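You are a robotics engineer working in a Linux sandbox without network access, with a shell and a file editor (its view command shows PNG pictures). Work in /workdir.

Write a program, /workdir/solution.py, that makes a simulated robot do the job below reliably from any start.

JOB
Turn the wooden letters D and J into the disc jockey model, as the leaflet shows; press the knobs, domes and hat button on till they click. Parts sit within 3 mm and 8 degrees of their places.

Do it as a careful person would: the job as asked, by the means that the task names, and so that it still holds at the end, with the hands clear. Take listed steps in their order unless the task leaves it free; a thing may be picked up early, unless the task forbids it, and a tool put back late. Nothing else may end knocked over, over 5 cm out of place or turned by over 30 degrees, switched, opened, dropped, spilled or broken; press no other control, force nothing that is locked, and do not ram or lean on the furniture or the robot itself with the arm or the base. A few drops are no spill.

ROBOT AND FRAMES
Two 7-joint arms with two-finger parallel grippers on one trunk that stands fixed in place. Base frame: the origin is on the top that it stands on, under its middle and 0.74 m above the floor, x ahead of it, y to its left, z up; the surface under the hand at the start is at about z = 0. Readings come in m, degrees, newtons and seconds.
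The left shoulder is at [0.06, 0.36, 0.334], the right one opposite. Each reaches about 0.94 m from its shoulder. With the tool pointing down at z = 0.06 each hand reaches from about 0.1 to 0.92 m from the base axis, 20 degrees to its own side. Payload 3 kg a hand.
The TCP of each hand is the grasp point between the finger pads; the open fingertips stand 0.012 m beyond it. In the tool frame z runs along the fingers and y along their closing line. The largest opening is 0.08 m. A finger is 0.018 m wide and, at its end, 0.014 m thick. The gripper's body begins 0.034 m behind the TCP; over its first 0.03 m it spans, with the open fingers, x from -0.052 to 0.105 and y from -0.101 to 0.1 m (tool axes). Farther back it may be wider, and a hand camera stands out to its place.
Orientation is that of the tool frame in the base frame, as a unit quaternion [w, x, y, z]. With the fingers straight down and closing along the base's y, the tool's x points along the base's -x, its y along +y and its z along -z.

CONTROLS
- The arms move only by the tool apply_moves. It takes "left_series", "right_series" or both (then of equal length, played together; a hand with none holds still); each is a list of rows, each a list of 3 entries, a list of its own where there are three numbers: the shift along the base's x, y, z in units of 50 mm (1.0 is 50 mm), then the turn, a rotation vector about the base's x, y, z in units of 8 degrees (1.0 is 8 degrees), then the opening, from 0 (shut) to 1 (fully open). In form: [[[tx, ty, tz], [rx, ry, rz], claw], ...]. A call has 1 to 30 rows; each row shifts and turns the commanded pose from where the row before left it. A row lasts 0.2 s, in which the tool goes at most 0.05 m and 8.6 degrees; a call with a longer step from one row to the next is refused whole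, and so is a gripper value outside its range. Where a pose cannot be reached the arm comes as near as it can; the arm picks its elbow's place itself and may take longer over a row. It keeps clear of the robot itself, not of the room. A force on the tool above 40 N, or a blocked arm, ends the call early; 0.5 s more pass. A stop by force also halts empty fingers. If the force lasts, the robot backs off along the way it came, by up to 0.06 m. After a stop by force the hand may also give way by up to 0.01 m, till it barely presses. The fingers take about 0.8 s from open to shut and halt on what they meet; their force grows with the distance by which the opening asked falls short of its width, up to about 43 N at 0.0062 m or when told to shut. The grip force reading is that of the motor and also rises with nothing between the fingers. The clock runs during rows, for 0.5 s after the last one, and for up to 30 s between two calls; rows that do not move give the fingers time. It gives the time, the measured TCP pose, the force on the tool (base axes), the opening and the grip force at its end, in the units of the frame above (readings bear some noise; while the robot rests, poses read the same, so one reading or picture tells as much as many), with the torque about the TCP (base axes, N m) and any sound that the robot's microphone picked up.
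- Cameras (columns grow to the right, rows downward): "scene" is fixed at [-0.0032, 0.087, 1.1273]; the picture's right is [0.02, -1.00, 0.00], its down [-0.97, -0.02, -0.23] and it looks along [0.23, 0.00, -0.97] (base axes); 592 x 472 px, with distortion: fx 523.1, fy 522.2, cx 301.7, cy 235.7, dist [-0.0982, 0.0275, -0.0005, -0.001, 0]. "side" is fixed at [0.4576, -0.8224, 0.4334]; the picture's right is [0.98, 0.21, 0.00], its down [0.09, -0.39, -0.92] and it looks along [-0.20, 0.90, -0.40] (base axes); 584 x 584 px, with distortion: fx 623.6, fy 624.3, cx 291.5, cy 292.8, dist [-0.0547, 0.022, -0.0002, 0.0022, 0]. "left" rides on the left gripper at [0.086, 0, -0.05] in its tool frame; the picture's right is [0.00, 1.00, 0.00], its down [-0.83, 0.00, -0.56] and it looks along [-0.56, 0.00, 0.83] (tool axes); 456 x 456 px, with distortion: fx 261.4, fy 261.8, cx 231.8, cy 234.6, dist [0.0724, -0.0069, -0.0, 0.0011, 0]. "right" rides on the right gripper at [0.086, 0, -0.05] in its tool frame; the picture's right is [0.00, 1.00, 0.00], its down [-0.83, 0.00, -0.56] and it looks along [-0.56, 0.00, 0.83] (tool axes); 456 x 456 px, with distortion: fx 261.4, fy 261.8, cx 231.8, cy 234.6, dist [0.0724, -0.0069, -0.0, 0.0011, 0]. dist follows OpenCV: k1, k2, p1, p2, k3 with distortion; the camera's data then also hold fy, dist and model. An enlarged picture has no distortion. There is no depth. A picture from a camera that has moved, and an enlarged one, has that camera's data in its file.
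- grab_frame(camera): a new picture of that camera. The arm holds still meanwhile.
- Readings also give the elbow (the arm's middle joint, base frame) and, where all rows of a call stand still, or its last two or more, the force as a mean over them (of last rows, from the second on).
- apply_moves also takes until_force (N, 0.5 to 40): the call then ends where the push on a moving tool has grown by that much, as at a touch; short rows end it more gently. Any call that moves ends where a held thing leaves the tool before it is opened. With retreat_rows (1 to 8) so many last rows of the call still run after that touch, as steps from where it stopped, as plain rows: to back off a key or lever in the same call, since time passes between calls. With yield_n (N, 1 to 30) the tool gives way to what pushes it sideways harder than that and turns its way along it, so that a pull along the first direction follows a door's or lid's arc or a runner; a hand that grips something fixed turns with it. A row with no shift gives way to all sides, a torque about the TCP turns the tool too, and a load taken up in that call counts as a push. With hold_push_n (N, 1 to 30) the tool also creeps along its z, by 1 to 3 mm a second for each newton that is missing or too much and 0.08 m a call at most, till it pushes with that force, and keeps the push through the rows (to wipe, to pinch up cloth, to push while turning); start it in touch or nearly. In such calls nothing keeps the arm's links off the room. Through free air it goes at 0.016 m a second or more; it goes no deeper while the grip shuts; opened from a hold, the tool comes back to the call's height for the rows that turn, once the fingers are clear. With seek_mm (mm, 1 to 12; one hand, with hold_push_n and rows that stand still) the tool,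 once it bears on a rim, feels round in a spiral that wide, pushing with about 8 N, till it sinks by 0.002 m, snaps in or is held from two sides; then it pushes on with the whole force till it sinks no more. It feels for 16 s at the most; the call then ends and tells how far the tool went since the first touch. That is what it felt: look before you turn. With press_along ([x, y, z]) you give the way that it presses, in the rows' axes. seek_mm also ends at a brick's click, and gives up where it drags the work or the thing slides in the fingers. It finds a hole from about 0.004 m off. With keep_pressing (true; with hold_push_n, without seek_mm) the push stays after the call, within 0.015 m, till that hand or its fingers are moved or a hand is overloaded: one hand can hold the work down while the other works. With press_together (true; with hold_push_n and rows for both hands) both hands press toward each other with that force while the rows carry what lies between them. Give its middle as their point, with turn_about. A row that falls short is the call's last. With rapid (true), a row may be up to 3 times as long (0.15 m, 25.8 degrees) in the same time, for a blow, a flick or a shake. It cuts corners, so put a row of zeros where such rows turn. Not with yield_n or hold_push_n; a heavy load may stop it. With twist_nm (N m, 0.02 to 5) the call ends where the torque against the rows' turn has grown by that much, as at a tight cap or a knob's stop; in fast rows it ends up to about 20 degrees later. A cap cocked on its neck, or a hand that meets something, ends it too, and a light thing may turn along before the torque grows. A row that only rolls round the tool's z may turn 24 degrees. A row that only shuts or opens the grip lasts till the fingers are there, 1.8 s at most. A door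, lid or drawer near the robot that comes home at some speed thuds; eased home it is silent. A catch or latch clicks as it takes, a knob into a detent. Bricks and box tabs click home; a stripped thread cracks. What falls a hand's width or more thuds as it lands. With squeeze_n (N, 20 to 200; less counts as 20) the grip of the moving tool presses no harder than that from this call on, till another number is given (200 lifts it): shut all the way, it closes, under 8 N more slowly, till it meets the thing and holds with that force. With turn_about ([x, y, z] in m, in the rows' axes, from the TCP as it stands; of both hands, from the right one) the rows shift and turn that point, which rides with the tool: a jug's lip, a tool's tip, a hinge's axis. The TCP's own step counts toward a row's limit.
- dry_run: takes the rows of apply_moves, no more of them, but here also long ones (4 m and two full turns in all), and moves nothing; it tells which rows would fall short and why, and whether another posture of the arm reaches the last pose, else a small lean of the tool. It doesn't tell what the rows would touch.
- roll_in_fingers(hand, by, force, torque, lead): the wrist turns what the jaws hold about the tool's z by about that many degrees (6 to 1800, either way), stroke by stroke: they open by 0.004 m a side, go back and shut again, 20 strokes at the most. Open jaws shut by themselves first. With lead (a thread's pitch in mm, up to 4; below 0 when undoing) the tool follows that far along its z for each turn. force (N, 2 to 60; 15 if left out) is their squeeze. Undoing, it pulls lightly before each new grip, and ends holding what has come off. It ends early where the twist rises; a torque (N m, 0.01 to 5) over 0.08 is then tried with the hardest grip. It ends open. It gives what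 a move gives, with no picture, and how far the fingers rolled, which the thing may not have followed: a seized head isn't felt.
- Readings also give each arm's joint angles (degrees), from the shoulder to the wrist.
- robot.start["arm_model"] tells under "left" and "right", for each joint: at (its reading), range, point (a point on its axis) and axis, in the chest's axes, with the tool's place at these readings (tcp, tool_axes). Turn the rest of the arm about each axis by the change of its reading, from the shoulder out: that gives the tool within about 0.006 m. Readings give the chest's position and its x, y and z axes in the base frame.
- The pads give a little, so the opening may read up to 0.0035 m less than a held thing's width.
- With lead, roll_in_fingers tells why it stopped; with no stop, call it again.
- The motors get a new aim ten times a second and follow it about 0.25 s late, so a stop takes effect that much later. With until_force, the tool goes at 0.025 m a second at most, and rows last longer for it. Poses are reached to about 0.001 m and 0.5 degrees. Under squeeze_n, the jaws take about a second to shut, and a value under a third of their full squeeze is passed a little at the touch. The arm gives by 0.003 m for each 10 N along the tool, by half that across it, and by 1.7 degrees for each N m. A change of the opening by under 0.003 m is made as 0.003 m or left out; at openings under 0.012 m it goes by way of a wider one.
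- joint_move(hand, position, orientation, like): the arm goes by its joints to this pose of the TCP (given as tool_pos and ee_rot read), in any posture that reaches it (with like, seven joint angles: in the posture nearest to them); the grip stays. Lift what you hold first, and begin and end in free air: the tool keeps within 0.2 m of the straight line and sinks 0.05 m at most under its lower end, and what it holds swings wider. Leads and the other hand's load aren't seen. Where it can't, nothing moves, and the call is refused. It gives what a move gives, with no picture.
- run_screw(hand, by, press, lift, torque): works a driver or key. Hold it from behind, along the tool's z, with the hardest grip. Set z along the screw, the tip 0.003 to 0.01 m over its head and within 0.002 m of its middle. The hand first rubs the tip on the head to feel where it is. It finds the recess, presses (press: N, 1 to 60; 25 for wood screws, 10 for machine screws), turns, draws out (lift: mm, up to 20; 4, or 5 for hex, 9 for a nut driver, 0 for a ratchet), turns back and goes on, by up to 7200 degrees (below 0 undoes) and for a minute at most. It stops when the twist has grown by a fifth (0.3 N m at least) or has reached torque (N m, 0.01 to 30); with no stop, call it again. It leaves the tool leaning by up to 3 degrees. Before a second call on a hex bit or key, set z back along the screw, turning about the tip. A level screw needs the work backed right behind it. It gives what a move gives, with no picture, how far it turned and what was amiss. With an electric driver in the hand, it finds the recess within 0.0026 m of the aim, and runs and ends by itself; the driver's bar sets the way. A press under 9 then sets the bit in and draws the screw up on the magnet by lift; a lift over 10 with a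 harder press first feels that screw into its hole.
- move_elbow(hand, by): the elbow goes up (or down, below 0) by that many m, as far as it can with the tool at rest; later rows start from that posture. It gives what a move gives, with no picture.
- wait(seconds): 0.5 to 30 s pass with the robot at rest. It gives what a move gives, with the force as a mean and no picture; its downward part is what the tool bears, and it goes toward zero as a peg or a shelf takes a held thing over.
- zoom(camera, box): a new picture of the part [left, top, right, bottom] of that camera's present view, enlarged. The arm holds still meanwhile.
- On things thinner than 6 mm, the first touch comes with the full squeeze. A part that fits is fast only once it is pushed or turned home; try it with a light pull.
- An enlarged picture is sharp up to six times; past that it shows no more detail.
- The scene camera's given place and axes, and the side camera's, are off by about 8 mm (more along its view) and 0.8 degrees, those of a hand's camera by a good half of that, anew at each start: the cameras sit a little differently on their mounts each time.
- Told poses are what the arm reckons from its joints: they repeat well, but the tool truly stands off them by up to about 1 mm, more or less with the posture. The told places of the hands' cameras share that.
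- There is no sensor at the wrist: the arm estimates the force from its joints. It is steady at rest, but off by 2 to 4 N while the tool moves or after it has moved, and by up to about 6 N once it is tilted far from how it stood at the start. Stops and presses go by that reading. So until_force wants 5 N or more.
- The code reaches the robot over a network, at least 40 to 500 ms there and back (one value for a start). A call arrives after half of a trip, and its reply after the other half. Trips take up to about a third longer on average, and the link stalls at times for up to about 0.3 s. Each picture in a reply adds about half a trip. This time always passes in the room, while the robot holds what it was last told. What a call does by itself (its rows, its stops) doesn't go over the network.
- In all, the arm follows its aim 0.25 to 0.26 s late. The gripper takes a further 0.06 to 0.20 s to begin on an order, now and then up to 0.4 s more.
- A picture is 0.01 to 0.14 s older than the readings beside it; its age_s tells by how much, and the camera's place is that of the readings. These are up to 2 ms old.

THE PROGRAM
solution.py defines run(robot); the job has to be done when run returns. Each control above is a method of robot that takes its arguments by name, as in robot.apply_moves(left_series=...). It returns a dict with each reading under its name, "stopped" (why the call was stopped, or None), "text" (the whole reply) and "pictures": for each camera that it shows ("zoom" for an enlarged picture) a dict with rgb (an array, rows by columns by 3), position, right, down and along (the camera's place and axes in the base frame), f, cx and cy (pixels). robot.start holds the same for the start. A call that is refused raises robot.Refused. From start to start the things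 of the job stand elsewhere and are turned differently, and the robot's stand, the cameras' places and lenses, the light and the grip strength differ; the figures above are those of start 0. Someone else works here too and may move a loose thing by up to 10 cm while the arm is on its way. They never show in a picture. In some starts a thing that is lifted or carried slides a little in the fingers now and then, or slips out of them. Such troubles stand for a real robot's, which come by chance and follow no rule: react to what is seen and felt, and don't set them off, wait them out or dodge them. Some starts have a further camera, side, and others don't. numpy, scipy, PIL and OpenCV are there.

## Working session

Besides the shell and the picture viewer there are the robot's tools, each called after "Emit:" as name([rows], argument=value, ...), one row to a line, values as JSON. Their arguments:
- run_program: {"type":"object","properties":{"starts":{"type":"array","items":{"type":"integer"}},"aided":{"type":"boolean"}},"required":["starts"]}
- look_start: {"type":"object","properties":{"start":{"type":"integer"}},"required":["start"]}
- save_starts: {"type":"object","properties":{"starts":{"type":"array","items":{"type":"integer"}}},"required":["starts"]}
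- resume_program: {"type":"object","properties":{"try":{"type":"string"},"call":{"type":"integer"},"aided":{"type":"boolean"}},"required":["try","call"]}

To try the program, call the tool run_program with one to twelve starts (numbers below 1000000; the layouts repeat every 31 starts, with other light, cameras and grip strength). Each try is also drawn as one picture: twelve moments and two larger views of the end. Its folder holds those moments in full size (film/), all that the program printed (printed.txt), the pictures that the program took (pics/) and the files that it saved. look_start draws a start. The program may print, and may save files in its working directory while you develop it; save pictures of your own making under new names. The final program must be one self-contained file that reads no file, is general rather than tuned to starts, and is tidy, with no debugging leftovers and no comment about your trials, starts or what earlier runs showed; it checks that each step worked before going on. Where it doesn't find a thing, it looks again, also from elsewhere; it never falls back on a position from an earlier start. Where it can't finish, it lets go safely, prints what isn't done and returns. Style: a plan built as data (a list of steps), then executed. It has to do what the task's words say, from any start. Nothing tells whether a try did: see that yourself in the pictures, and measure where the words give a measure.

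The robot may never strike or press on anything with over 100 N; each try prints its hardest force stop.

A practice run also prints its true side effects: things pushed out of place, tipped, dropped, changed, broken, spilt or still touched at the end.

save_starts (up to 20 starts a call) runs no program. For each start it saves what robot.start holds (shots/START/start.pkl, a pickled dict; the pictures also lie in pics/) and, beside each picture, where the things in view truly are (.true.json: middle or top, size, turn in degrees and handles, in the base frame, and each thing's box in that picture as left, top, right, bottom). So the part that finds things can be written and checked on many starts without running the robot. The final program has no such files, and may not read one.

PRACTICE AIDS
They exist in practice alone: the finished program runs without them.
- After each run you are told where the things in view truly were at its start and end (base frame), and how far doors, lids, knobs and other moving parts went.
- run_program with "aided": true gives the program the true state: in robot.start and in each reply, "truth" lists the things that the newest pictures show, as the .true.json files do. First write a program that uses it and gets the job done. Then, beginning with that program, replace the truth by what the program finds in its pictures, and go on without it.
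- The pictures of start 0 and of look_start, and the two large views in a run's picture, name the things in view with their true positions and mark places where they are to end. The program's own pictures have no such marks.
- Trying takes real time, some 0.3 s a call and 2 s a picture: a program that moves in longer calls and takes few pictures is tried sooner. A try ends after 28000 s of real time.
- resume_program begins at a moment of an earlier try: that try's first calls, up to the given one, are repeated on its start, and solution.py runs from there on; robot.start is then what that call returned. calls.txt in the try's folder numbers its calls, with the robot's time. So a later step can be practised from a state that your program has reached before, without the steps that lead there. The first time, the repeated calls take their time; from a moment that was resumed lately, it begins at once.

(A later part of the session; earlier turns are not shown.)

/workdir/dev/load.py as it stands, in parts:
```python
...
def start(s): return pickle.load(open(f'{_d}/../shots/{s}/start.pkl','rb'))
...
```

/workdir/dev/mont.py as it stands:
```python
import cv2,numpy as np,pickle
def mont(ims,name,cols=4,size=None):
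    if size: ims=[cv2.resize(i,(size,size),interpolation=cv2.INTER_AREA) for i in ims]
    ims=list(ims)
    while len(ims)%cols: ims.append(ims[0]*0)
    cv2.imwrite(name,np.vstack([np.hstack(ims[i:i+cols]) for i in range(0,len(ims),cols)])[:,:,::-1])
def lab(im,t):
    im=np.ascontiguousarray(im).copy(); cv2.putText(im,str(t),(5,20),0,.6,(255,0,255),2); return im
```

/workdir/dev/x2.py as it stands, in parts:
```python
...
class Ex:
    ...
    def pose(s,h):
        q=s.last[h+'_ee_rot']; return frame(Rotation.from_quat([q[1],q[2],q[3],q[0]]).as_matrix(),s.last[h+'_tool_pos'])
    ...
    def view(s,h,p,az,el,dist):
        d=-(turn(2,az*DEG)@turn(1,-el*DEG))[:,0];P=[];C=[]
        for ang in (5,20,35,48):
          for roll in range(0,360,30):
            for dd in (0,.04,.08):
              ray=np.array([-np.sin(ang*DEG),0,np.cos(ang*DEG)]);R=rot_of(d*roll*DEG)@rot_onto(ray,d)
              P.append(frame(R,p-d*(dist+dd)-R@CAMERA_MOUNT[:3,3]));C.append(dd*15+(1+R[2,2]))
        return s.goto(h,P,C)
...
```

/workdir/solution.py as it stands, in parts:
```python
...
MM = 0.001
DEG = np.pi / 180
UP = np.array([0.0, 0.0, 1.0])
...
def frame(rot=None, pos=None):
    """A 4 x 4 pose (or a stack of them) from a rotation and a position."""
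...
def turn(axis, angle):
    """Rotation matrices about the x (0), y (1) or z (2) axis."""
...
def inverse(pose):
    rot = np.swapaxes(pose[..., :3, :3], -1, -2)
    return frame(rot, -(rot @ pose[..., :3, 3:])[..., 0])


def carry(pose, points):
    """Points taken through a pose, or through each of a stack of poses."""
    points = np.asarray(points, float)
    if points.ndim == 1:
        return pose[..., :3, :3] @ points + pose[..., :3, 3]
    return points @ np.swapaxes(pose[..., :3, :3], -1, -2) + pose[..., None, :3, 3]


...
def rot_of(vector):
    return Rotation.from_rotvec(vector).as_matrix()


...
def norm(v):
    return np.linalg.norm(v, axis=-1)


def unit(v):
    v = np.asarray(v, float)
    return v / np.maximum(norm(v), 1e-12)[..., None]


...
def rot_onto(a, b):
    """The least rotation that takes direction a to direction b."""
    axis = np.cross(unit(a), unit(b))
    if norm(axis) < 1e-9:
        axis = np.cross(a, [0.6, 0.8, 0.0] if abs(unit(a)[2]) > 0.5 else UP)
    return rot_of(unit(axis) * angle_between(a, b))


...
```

View /workdir/tmp/a.png

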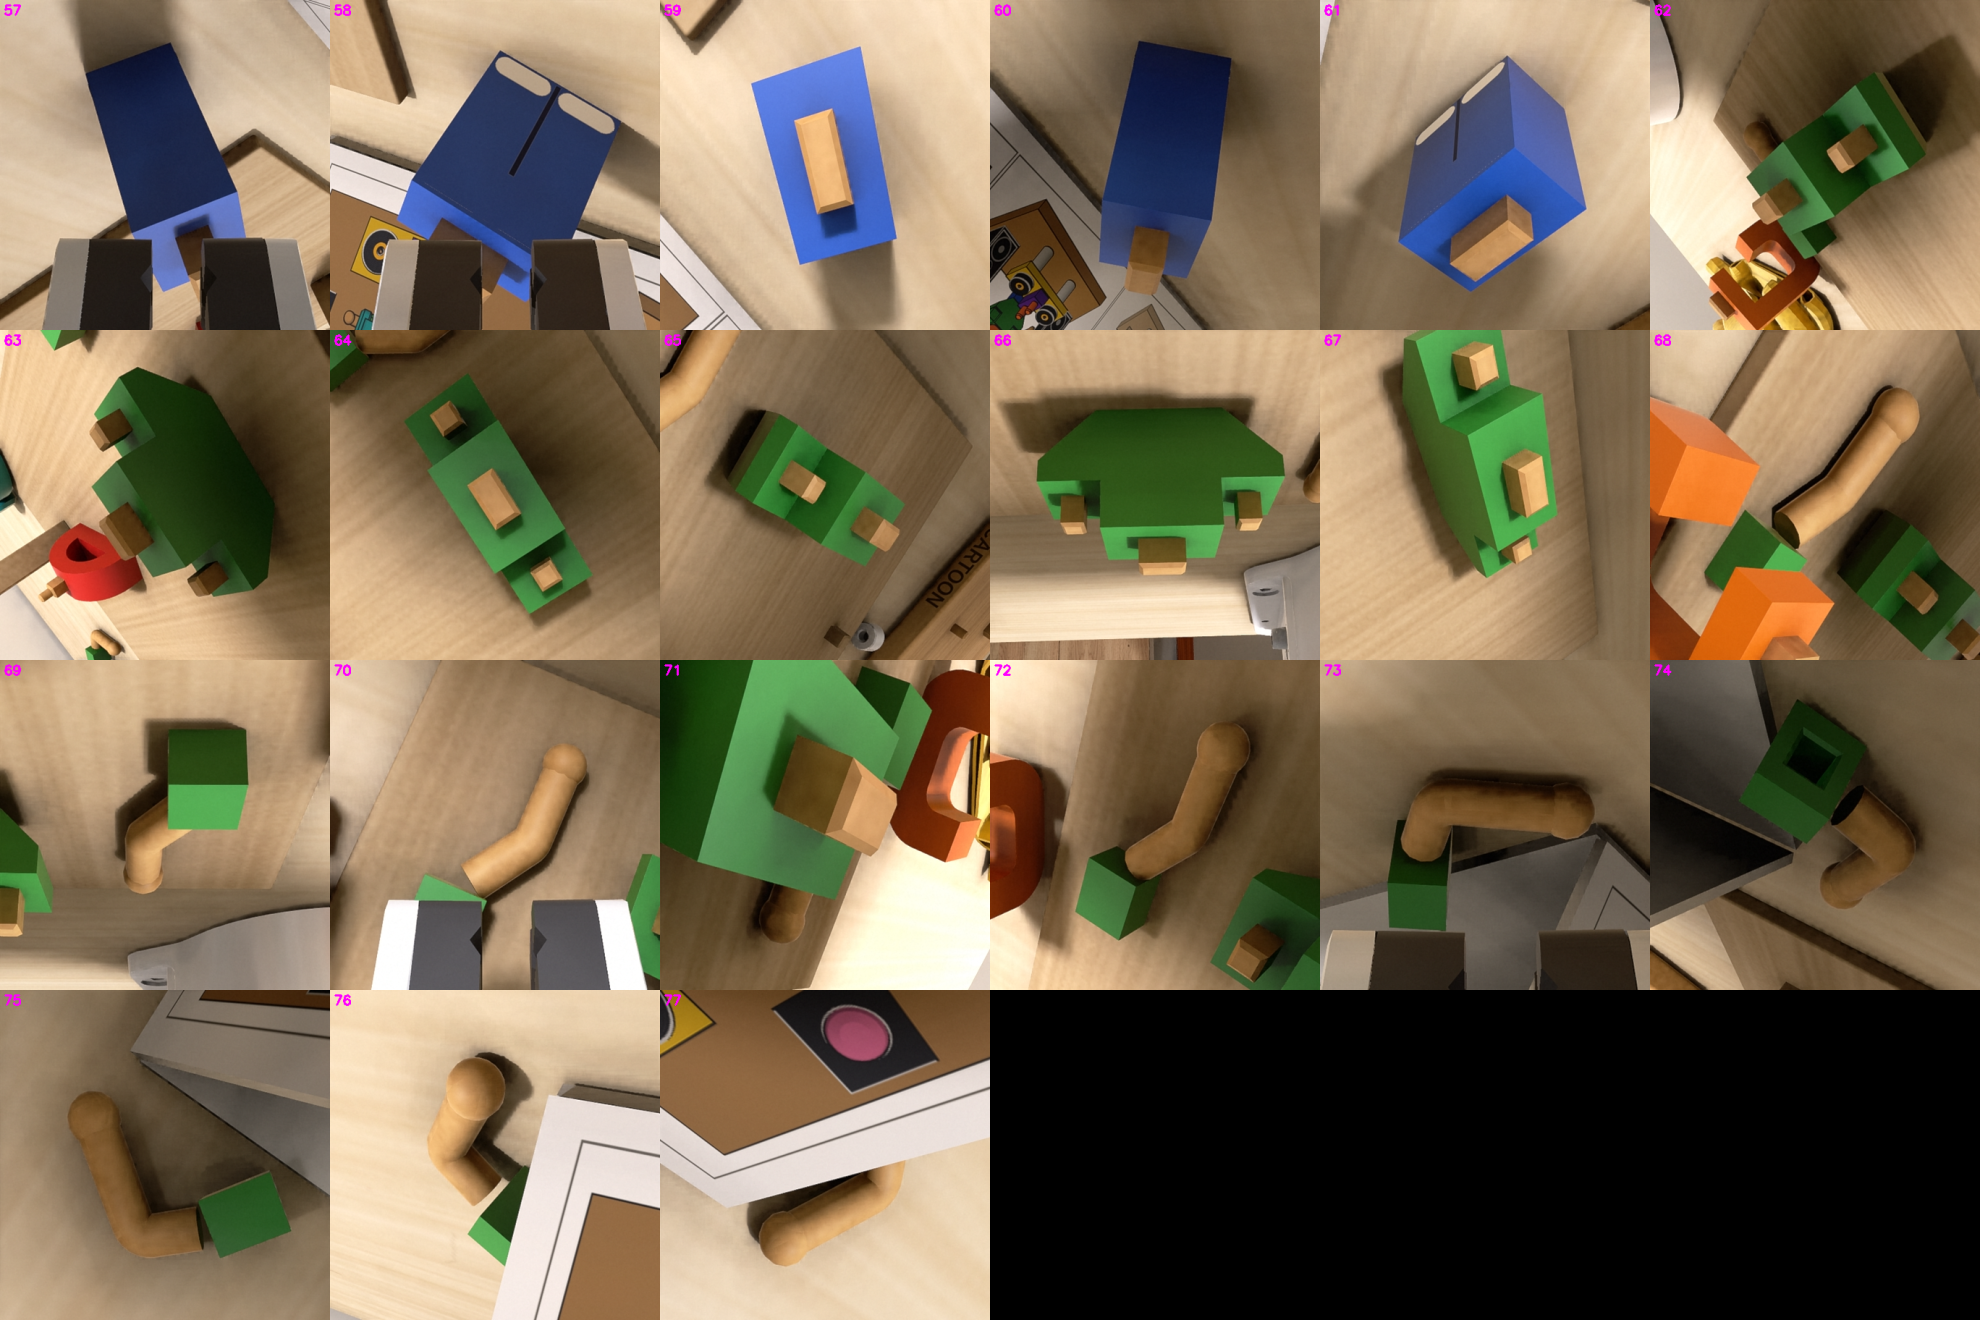

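View /workdir/tmp/b.png

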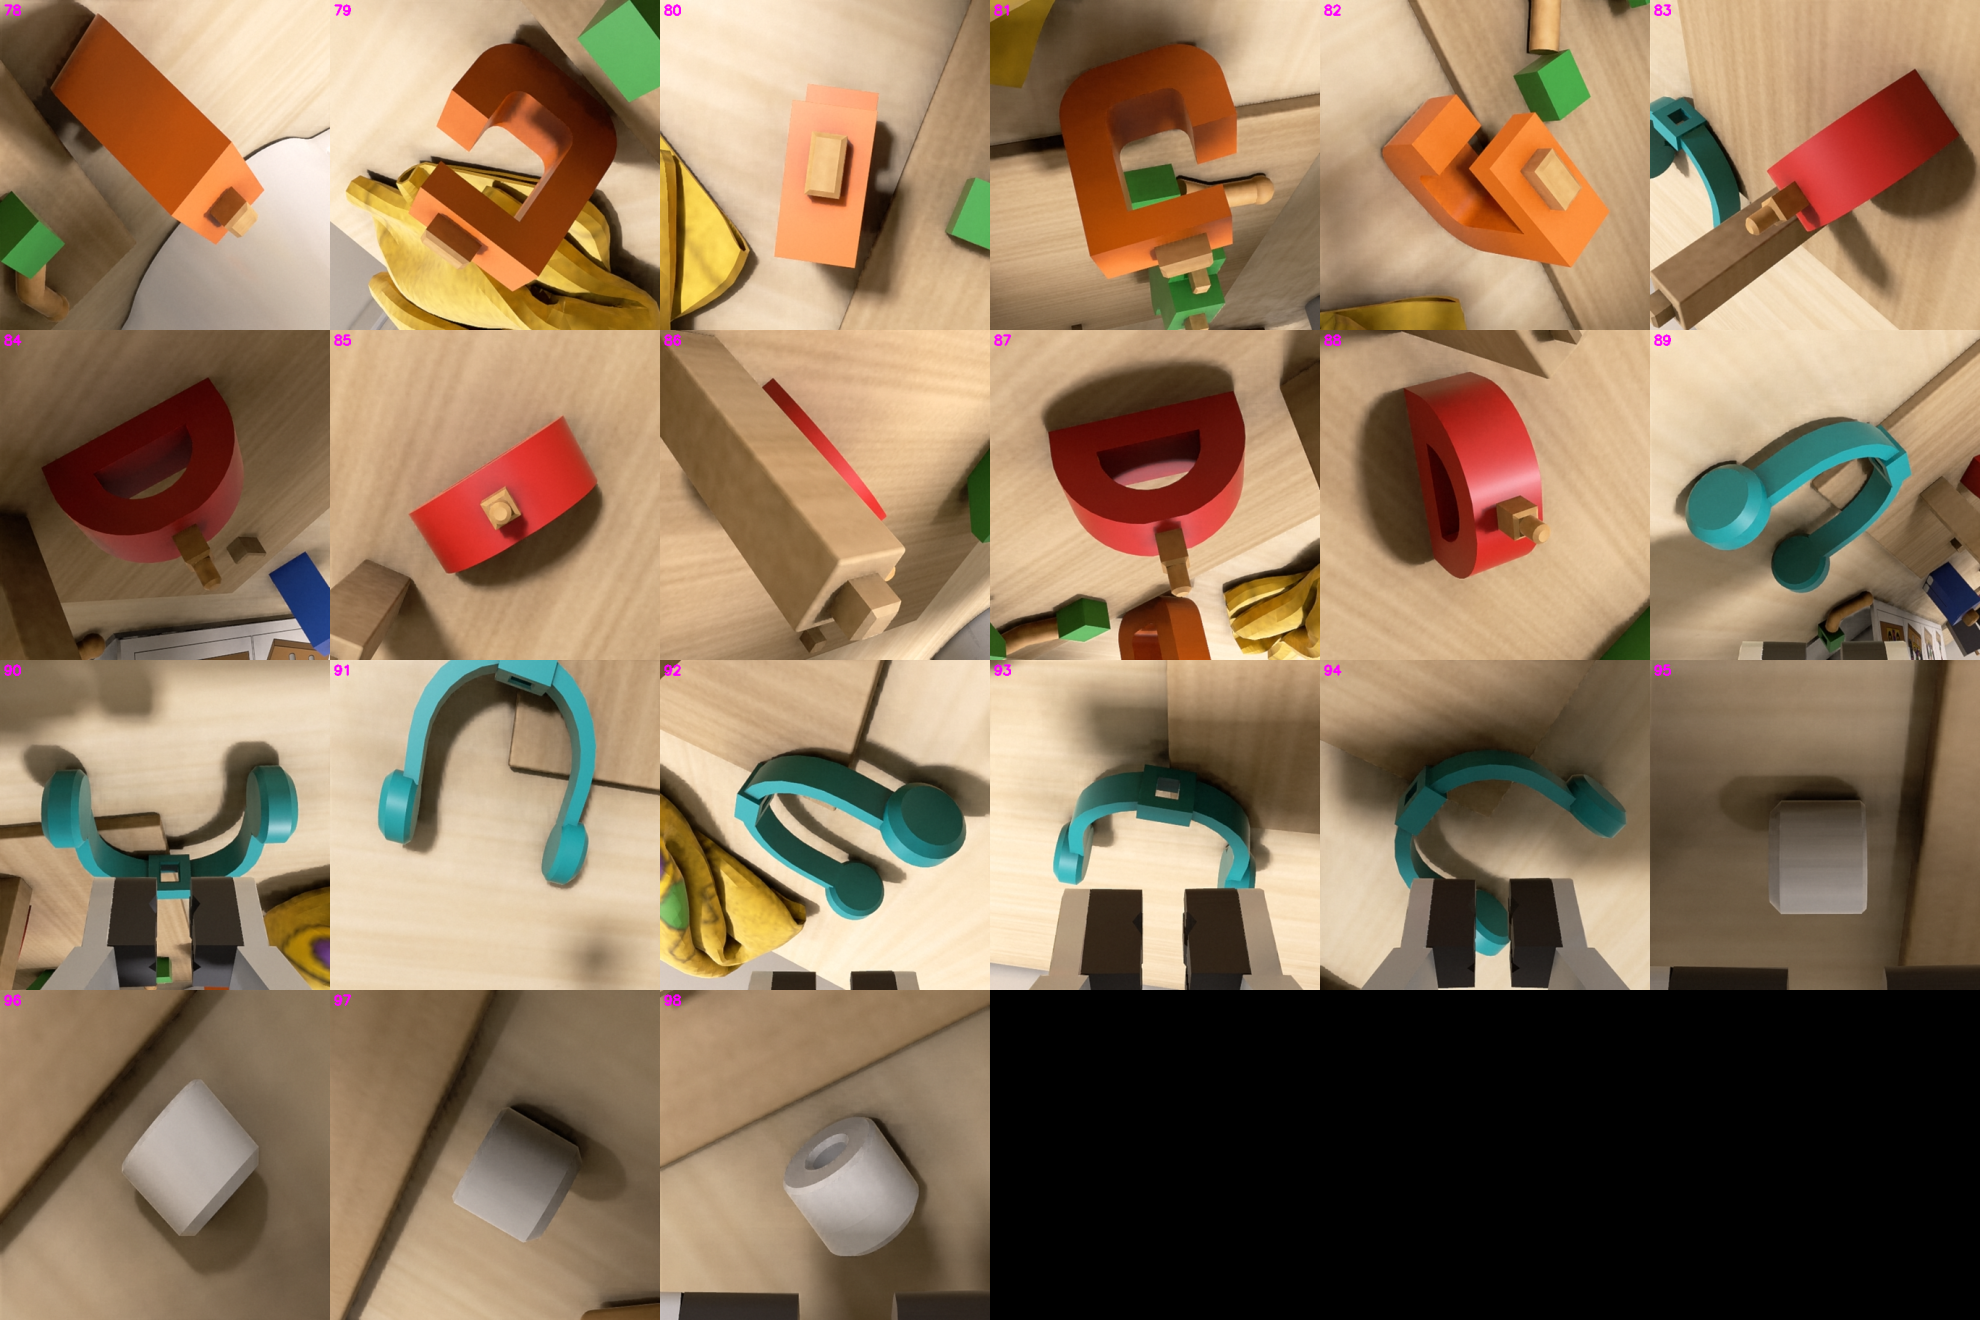

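View /workdir/tmp/c.png

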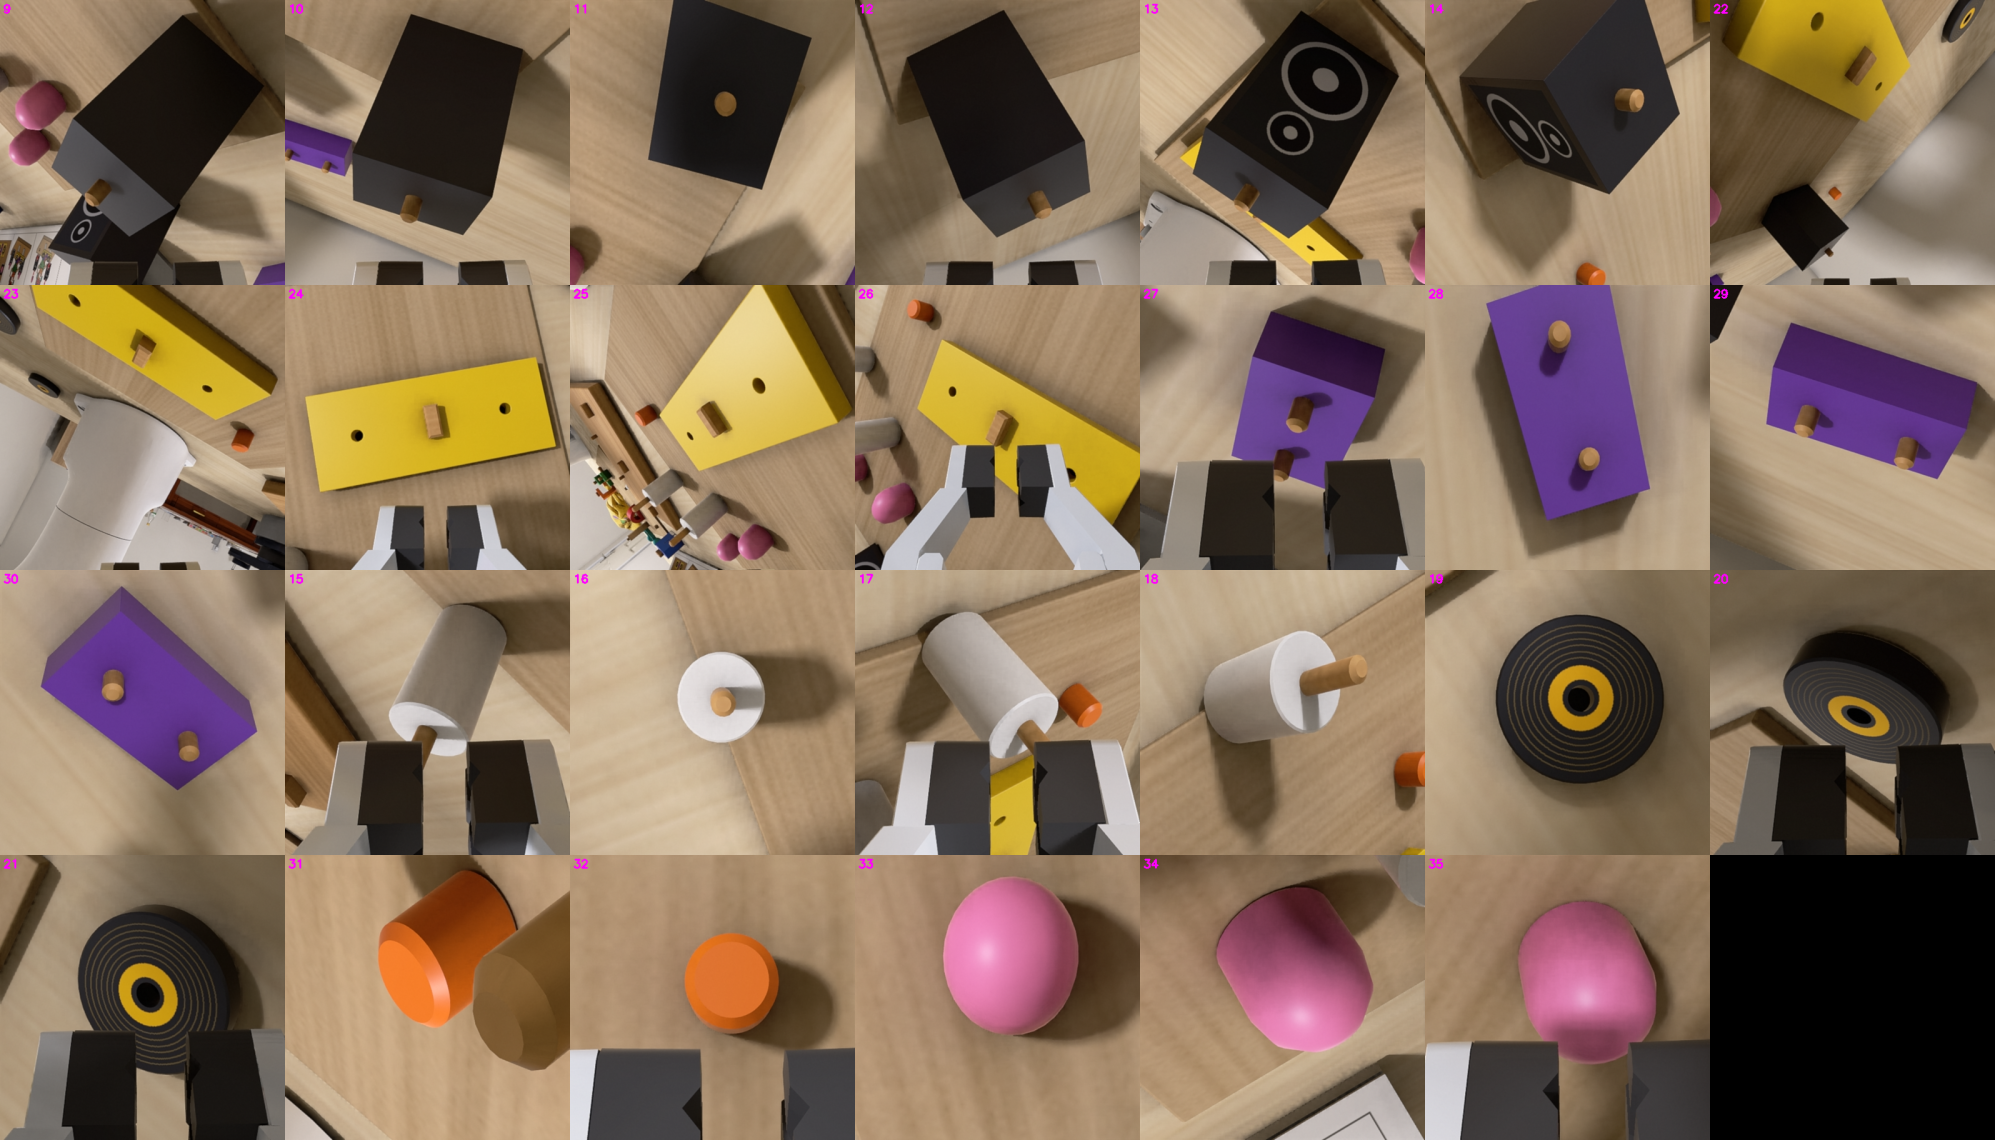

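```bash
cd /workdir
cat > src/20_shapes.py <<'E'

# ----------------------------------------------------------------------------
# Shapes: unions of convex pieces, given in millimetres
# ----------------------------------------------------------------------------

def block(x, y, z):
    return np.array(list(itertools.product(x, y, z)), float)


def slab(width, depth, z):
    return block((-width / 2, width / 2), (-depth / 2, depth / 2), z)


def prism(outline, depth):
    """An outline in x and z, drawn out along y."""
    return np.array([(x, y, z) for x, z in outline for y in (-depth / 2, depth / 2)], float)


def band(outer, inner, depth):
    """The prisms between two lines that run side by side."""
    return [prism([outer[i], outer[i + 1], inner[i + 1], inner[i]], depth) for i in range(len(outer) - 1)]


def arc(centre, radii, degrees):
    angles = np.asarray(degrees) * DEG
    return list(np.c_[np.cos(angles), np.sin(angles)] * radii + centre)


def lathe(profile, sides=32):
    """A profile of (radius, z) turned about z."""
    return np.vstack([turn(2, np.arange(sides) * 2 * np.pi / sides) @ [r, 0, z] for r, z in profile])


def peg(radius, z, height, bevel):
    return lathe([(radius, z), (radius, z + height - bevel), (radius - bevel, z + height)], 20)


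def tenon(width, depth, z, height, bevel):
    return np.vstack([slab(width, depth, (z, z + height - bevel)),
                      slab(width - 2 * bevel, depth - 2 * bevel, (z + height,))])


def patch(radius, z, layer=1):
    """A round mark on a level face: above it, or below it for a negative layer."""
    return lathe([(radius, z), (radius, z + 0.03 * layer)], 24)


def upright(points, y):
    """Level marks stood up on the face at y, so that their y becomes z."""
    return np.c_[points[:, 0], y + np.sign(y) * points[:, 2], points[:, 1]]


def limb(path, radius):
    """A bent rod with mitred joints."""
    path = np.asarray(path, float)
    ways = unit(np.diff(path, axis=0))
    ring = lathe([(radius, 0)], 20) @ rot_onto(UP, ways[0]).T + path[0]
    pieces = []
    for i, way in enumerate(ways):
        normal = unit(way + ways[min(i + 1, len(ways) - 1)])
        end = ring + ((path[i + 1] - ring) @ normal / (way @ normal))[:, None] * way
        pieces.append(np.vstack([ring, end]))
        ring = end
    return pieces


def ball(centre, radius):
    return lathe(arc((0, 0), radius, np.linspace(-78, 78, 8)), 16) + centre


class Shape:
    """Convex pieces, each of one colour, with what it takes to trace rays, list edges and test for contact."""

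    def __init__(self, pieces):
        planes, edges, owners, corners, triangles = [], [], [], [], []
        for index, (colour, points) in enumerate(pieces):
            hull = ConvexHull(points * MM)
            normals = hull.equations[:, :3]
            face = np.argmax(normals @ normals.T > 1 - 1e-9, 1)
            planes.append(hull.equations[np.unique(face)])
            offset = sum(map(len, corners))
            for i, (simplex, neighbours) in enumerate(zip(hull.simplices, hull.neighbors)):
                edges += [(*(np.delete(simplex, k) + offset), *normals[i], *normals[j])
                          for k, j in enumerate(neighbours) if i < j and face[i] != face[j]]
            corners.append(points * MM)
            triangles.append(np.c_[hull.simplices + offset, np.full(len(normals), index), normals])
            owners.append(COLOUR_INDEX[colour])
        self.colours = np.array(owners)
        self.planes = np.vstack(planes).astype(np.float32)
        self.starts = np.cumsum([0] + [len(p) for p in planes[:-1]])
        self.plane_piece = np.repeat(np.arange(len(planes)), [len(p) for p in planes])
        self.corners = np.vstack(corners)
        self.triangles = np.vstack(triangles)
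        edges = np.array(edges)
        self.edge_ends, self.edge_normals = edges[:, :2].astype(int), edges[:, 2:].reshape(-1, 2, 3)
        self.sharp = np.sum(self.edge_normals[:, 0] * self.edge_normals[:, 1], 1) < np.cos(32 * DEG)
        self.low, self.high = self.corners.min(0), self.corners.max(0)
        self.centre = (self.low + self.high) / 2
        self.radius = norm(self.corners - self.centre).max()

    def depth(self, points):
        """How far points lie outside the shape (less than the true distance off its corners; below 0 inside)."""
        heights = np.asarray(points, np.float32) @ self.planes[:, :3].T + self.planes[:, 3]
        return np.maximum.reduceat(heights, self.starts, -1).min(-1)

    def trace(self, origins, rays):
        """Where rays first meet the shape: the multiple of the ray (infinite on a miss) and the plane."""
        normals = self.planes[:, :3].T
        slope = rays.astype(np.float32) @ normals
        slope[slope == 0] = 1e-12
        crossing = -(np.asarray(origins, np.float32) @ normals + self.planes[:, 3]) / slope
        inward = np.where(slope < 0, crossing, -np.inf)
        enter = np.maximum.reduceat(inward, self.starts, 1)
        leave = np.minimum.reduceat(np.where(slope > 0, crossing, np.inf), self.starts, 1)
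        enter[(enter > leave) | (leave < 0)] = np.inf
        piece = enter.argmin(1)
        return enter.min(1), np.where(self.plane_piece == piece[:, None], inward, -np.inf).argmax(1)

    def surface(self, step):
        """Points about a step apart on the outside, corners and sharp edges first, with normals and colours."""
        rng = np.random.default_rng(0)
        a, b, c = self.corners[self.triangles[:, :3].astype(int)].transpose(1, 0, 2)
        area = norm(np.cross(b - a, c - a)) / 2
        rim = norm(b - a) + norm(c - a) + norm(c - b)
        owner = np.repeat(np.arange(len(a)), (area * 6 / step ** 2 + rim * 2 / step).astype(int) + 3)
        weights = rng.dirichlet((1, 1, 1), len(owner))
        weights[::2] *= 1 - np.eye(3)[rng.integers(3, size=len(weights[::2]))]
        first = np.searchsorted(owner, np.arange(len(a)))
        for k in range(3):
            weights[first + k] = np.eye(3)[k]
        weights /= weights.sum(1, keepdims=True)
        order = np.argsort((weights > 0).sum(1), kind='stable')
        points = np.einsum('nk,knj->nj', weights, np.array([a, b, c])[:, owner])[order]
        normals, piece = self.triangles[owner[order], 4:], self.triangles[owner[order], 3].astype(int)
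        outside = np.concatenate([self.depth(p) for p in np.array_split(points + 2e-4 * normals, 8)]) > 1e-4
        points, normals, piece = points[outside], normals[outside], piece[outside]
        keep = np.unique(np.round((points - self.centre) / step), axis=0, return_index=True)[1]
        return points[keep], normals[keep], self.colours[piece[keep]]

E
cat > src/15_colours.py <<'E'

COLOURS = {
    'yellow': (48, 7, 0.85, 0.25), 'green': (120, 25, 0.62, 0.25), 'blue': (224, 14, 0.72, 0.25),
    'purple': (272, 18, 0.6, 0.28), 'teal': (182, 16, 0.7, 0.3), 'red': (358, 8, 0.8, 0.2),
    'orange': (20, 6, 0.78, 0.25), 'pink': (335, 13, 0.48, 0.18), 'wood': (31, 7, 0.56, 0.15),
    'white': (30, 400, 0.05, 0.14), 'black': (30, 400, 0.1, 0.4), 'grey': (30, 400, 0.1, 0.3), 'hole': (30, 400, .5, 3)}
COLOUR_INDEX = {name: i for i, name in enumerate(COLOURS)}


def likeness(rgb, colour):
    hsv = cv2.cvtColor(np.asarray(rgb, np.float32).reshape(1, -1, 3), cv2.COLOR_RGB2HSV).reshape(rgb.shape)
    hue, hue_spread, sat, sat_spread = np.moveaxis(np.array(list(COLOURS.values()))[colour], -1, 0)
    out = np.exp(-0.5 * ((((hsv[..., 0] - hue + 180) % 360 - 180) / hue_spread) ** 2 + ((hsv[..., 1] - sat) / sat_spread) ** 2))
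    return out * np.where(colour == COLOUR_INDEX['black'], 1 / (1 + (hsv[..., 2] / 80) ** 4), 1)
E
cat > src/40_edges.py <<'E'

# ----------------------------------------------------------------------------
# Pictures, and fitting shapes to their edges
# ----------------------------------------------------------------------------

class View:
    """A picture without distortion, with the pose of its camera and the bodies that rode on the hand."""

    def __init__(self, picture, pose, gain=1.0, riders=()):
        self.rgb = picture['rgb'].astype(np.float32) * np.asarray(gain, np.float32)
        self.size = np.array(self.rgb.shape[1::-1])
        self.focal = np.array([picture['f'], picture.get('fy', picture['f'])])
        self.middle = np.array([picture['cx'], picture['cy']])
        self.pose, self.riders = pose, list(riders)
        self.blurs = {}

    @property
    def eye(self):
        return self.pose[:3, 3]

    def project(self, points):
        """Pixels and depths of points."""
        local = (points - self.eye) @ self.pose[:3, :3]
        return local[..., :2] / np.maximum(local[..., 2:], 1e-3) * self.focal + self.middle, local[..., 2]

    def rays(self, pixels):
        """Rays through pixels, scaled to a depth of one."""
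        flat = (pixels - self.middle) / self.focal
        return flat @ self.pose[:3, :2].T + self.pose[:3, 2]

    def holds(self, pixels, border=0):
        return np.all((pixels >= border) & (pixels <= self.size - 1 - border), -1)

    def sample(self, pixels, blur=0.7):
        if blur not in self.blurs:
            self.blurs[blur] = cv2.GaussianBlur(self.rgb, (0, 0), blur)
        flat = np.asarray(pixels, np.float32).reshape(len(pixels), -1, 2)
        return cv2.remap(self.blurs[blur], flat, None, cv2.INTER_LINEAR,
                         borderMode=cv2.BORDER_REPLICATE).reshape(pixels.shape[:-1] + (3,))


def trace_body(shape, pose, eye, rays):
    """Depths at which rays from an eye meet a shape at a pose, with the normals and colours there (-1 on a miss)."""
    origin, local = carry(inverse(pose), eye), rays @ pose[:3, :3]
    near = norm(np.cross(unit(local), shape.centre - origin)) < shape.radius
    depth, normal, colour = np.full(len(rays), np.inf), np.zeros((len(rays), 3)), np.full(len(rays), -1)
    if near.any():
        depth[near], plane = shape.trace(origin, local[near])
        normal[near], colour[near] = shape.planes[plane, :3], shape.colours[shape.plane_piece[plane]]
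    return depth, normal, np.where(np.isfinite(depth), colour, -1)


def nearest_depth(bodies, eye, rays):
    return np.min([np.full(len(rays), np.inf)] + [trace_body(*body, eye, rays)[0] for body in bodies], 0)


@dataclass
class Edges:
    """Samples of the edges that a shape shows in one view."""
    ends: np.ndarray      # the two corners that each lies between
    share: np.ndarray     # how far from the first to the second
    across: np.ndarray    # unit normal in the picture
    sides: np.ndarray     # colours behind and ahead along that normal, -1 for the background

    def points(self, shape):
        a, b = shape.corners[self.ends[:, 0]], shape.corners[self.ends[:, 1]]
        return a + self.share[:, None] * (b - a)

    def only(self, keep):
        return Edges(self.ends[keep], self.share[keep], self.across[keep], self.sides[keep])


def visible_edges(view, shape, pose, others, count):
    """Up to count samples of the outline, creases and colour borders that no other body hides."""
    eye = carry(inverse(pose), view.eye)
    facing = np.einsum('ekj,ej->ek', shape.edge_normals, eye - shape.corners[shape.edge_ends[:, 0]]) > 0
    ends = shape.edge_ends[(facing[:, 0] != facing[:, 1]) | (shape.sharp & facing[:, 0])]
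    pixels = view.project(carry(pose, shape.corners))[0]
    run = pixels[ends[:, 1]] - pixels[ends[:, 0]]
    length = np.minimum(norm(run), 400)
    total = np.cumsum(length)
    marks = (np.arange(count) + 0.5) * max(total[-1] / count, 2.5)
    marks = marks[marks < total[-1]]
    which = np.searchsorted(total, marks)
    edges = Edges(ends[which], 1 - (total[which] - marks) / length[which], unit(run[which]) @ [[0, 1], [-1, 0]],
                  np.zeros((len(which), 2), int))
    pixels, depth = view.project(carry(pose, edges.points(shape)))
    inside = view.holds(pixels, 4) & (depth > 0.02)
    edges, pixels, depth = edges.only(inside), pixels[inside], depth[inside]
    beside = np.concatenate([pixels + side * 0.8 * edges.across for side in (-1, 1, 0)])
    met, normal, colour = (a.reshape(3, len(pixels), *a.shape[1:])
                           for a in trace_body(shape, pose, view.eye, view.rays(beside)))
    met = np.minimum(met, 9)
    stands_out = ((colour[0] != colour[1]) | (np.sum(normal[0] * normal[1], 1) < np.cos(32 * DEG))
                  | (np.abs(met[0] - met[1]) > 6 * MM))
    edges.sides = colour[:2].T
    seen = stands_out & (met[2] > depth - 0.4 * MM) & (np.maximum(colour[0], colour[1]) >= 0)
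    edges, pixels, depth = edges.only(seen), pixels[seen], depth[seen]
    beside = np.concatenate([pixels + side * 4 * edges.across for side in (-1, 1)])
    hidden = nearest_depth(list(others) + view.riders, view.eye, view.rays(beside)).reshape(2, -1).min(0)
    return edges.only(hidden > depth - 3 * MM)


def match_edges(view, edges, pixels, reach):
    """For each sample, how far along its normal the picture shows the edge, and how clearly (0 to 1)."""
    step = max(1, int(round(reach / 9)))
    half = int(np.ceil(reach / step)) + 3
    offsets = np.arange(-half, half + 1) * step
    line = pixels[:, None] + offsets[:, None] * edges.across[:, None]
    along = (edges.across @ [[0, -1], [1, 0]])[:, None] * (step + 0.5)
    rgb = sum(view.sample(line + k * along, 0.6 * step) for k in (-1, 0, 1)) / 3
    logs = np.log(rgb + 14)
    change = logs[:, 2:] - logs[:, :-2]
    brightness = change.mean(-1)
    contrast = np.hypot(brightness, 1.5 * norm(change - brightness[..., None]))
    behind, ahead = edges.sides[:, :1], edges.sides[:, 1:]
    like_behind, like_ahead = (likeness(rgb, np.where(a < 0, b, a)) for a, b in ((behind, ahead), (ahead, behind)))
    like_behind, like_ahead = like_behind[:, :-4], like_ahead[:, 4:]
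    fits = ((0.12 + np.where(behind < 0, 1 - 0.7 * like_behind, like_behind))
            * (0.12 + np.where(ahead < 0, 1 - 0.7 * like_ahead, like_ahead)))
    strength = contrast[:, 1:-1]
    peak = (strength >= contrast[:, :-2]) & (strength >= contrast[:, 2:])
    clarity = peak * strength ** 2 / (strength ** 2 + 0.07 ** 2) * np.minimum(1, 1.5 * np.sqrt(fits))
    best = np.argmax(clarity * np.sqrt(fits * strength) * np.exp(-(offsets[2:-2] / reach) ** 2), 1)
    rows = np.arange(len(pixels))
    window = rgb[rows[:, None], best[:, None] + np.arange(5)]
    level = np.einsum('nkc,nc->nk', window, window[:, 3] - window[:, 1])
    before, middle, after = (level[:, 2:] - level[:, :-2]).T
    nudge = np.clip((after - before) / np.maximum(2 * (2 * middle - before - after), 1e-6), -0.8, 0.8)
    return offsets[best + 2] + nudge * step, clarity[rows, best]


def motion_jacobian(view, points, across, pivot):
    """Pixels along the normals for each small shift and turn of points about a pivot."""
    local = (points - view.eye) @ view.pose[:3, :3]
    scaled = across * view.focal / local[..., 2:]
    by_shift = np.concatenate([scaled, -np.sum(scaled * local[..., :2], -1, keepdims=True) / local[..., 2:]], -1)
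    by_shift = by_shift @ view.pose[:3, :3].T
    return np.concatenate([by_shift, np.cross(points - pivot, by_shift)], -1)


def nudged(pose, motion, pivot):
    """A pose after a shift and a turn about a pivot."""
    rot = rot_of(motion[..., 3:])
    return frame(rot, pivot + motion[..., :3] - (rot @ pivot[..., None])[..., 0]) @ pose

E
cd dev; python3 - <<'E'
from load import *
L=pickle.load(open('../runs/006_start0/log.pkl','rb'))
print(L[20]['pic'].keys())
mont([lab(l['pic']['rgb'],i) for i,l in enumerate(L) if l['tag']=='model stage'][:8],'../tmp/a.png',4)
E
```

```text
dict_keys(['position', 'right', 'down', 'along', 'f', 'cx', 'cy', 'age_s', 'rgb'])
```

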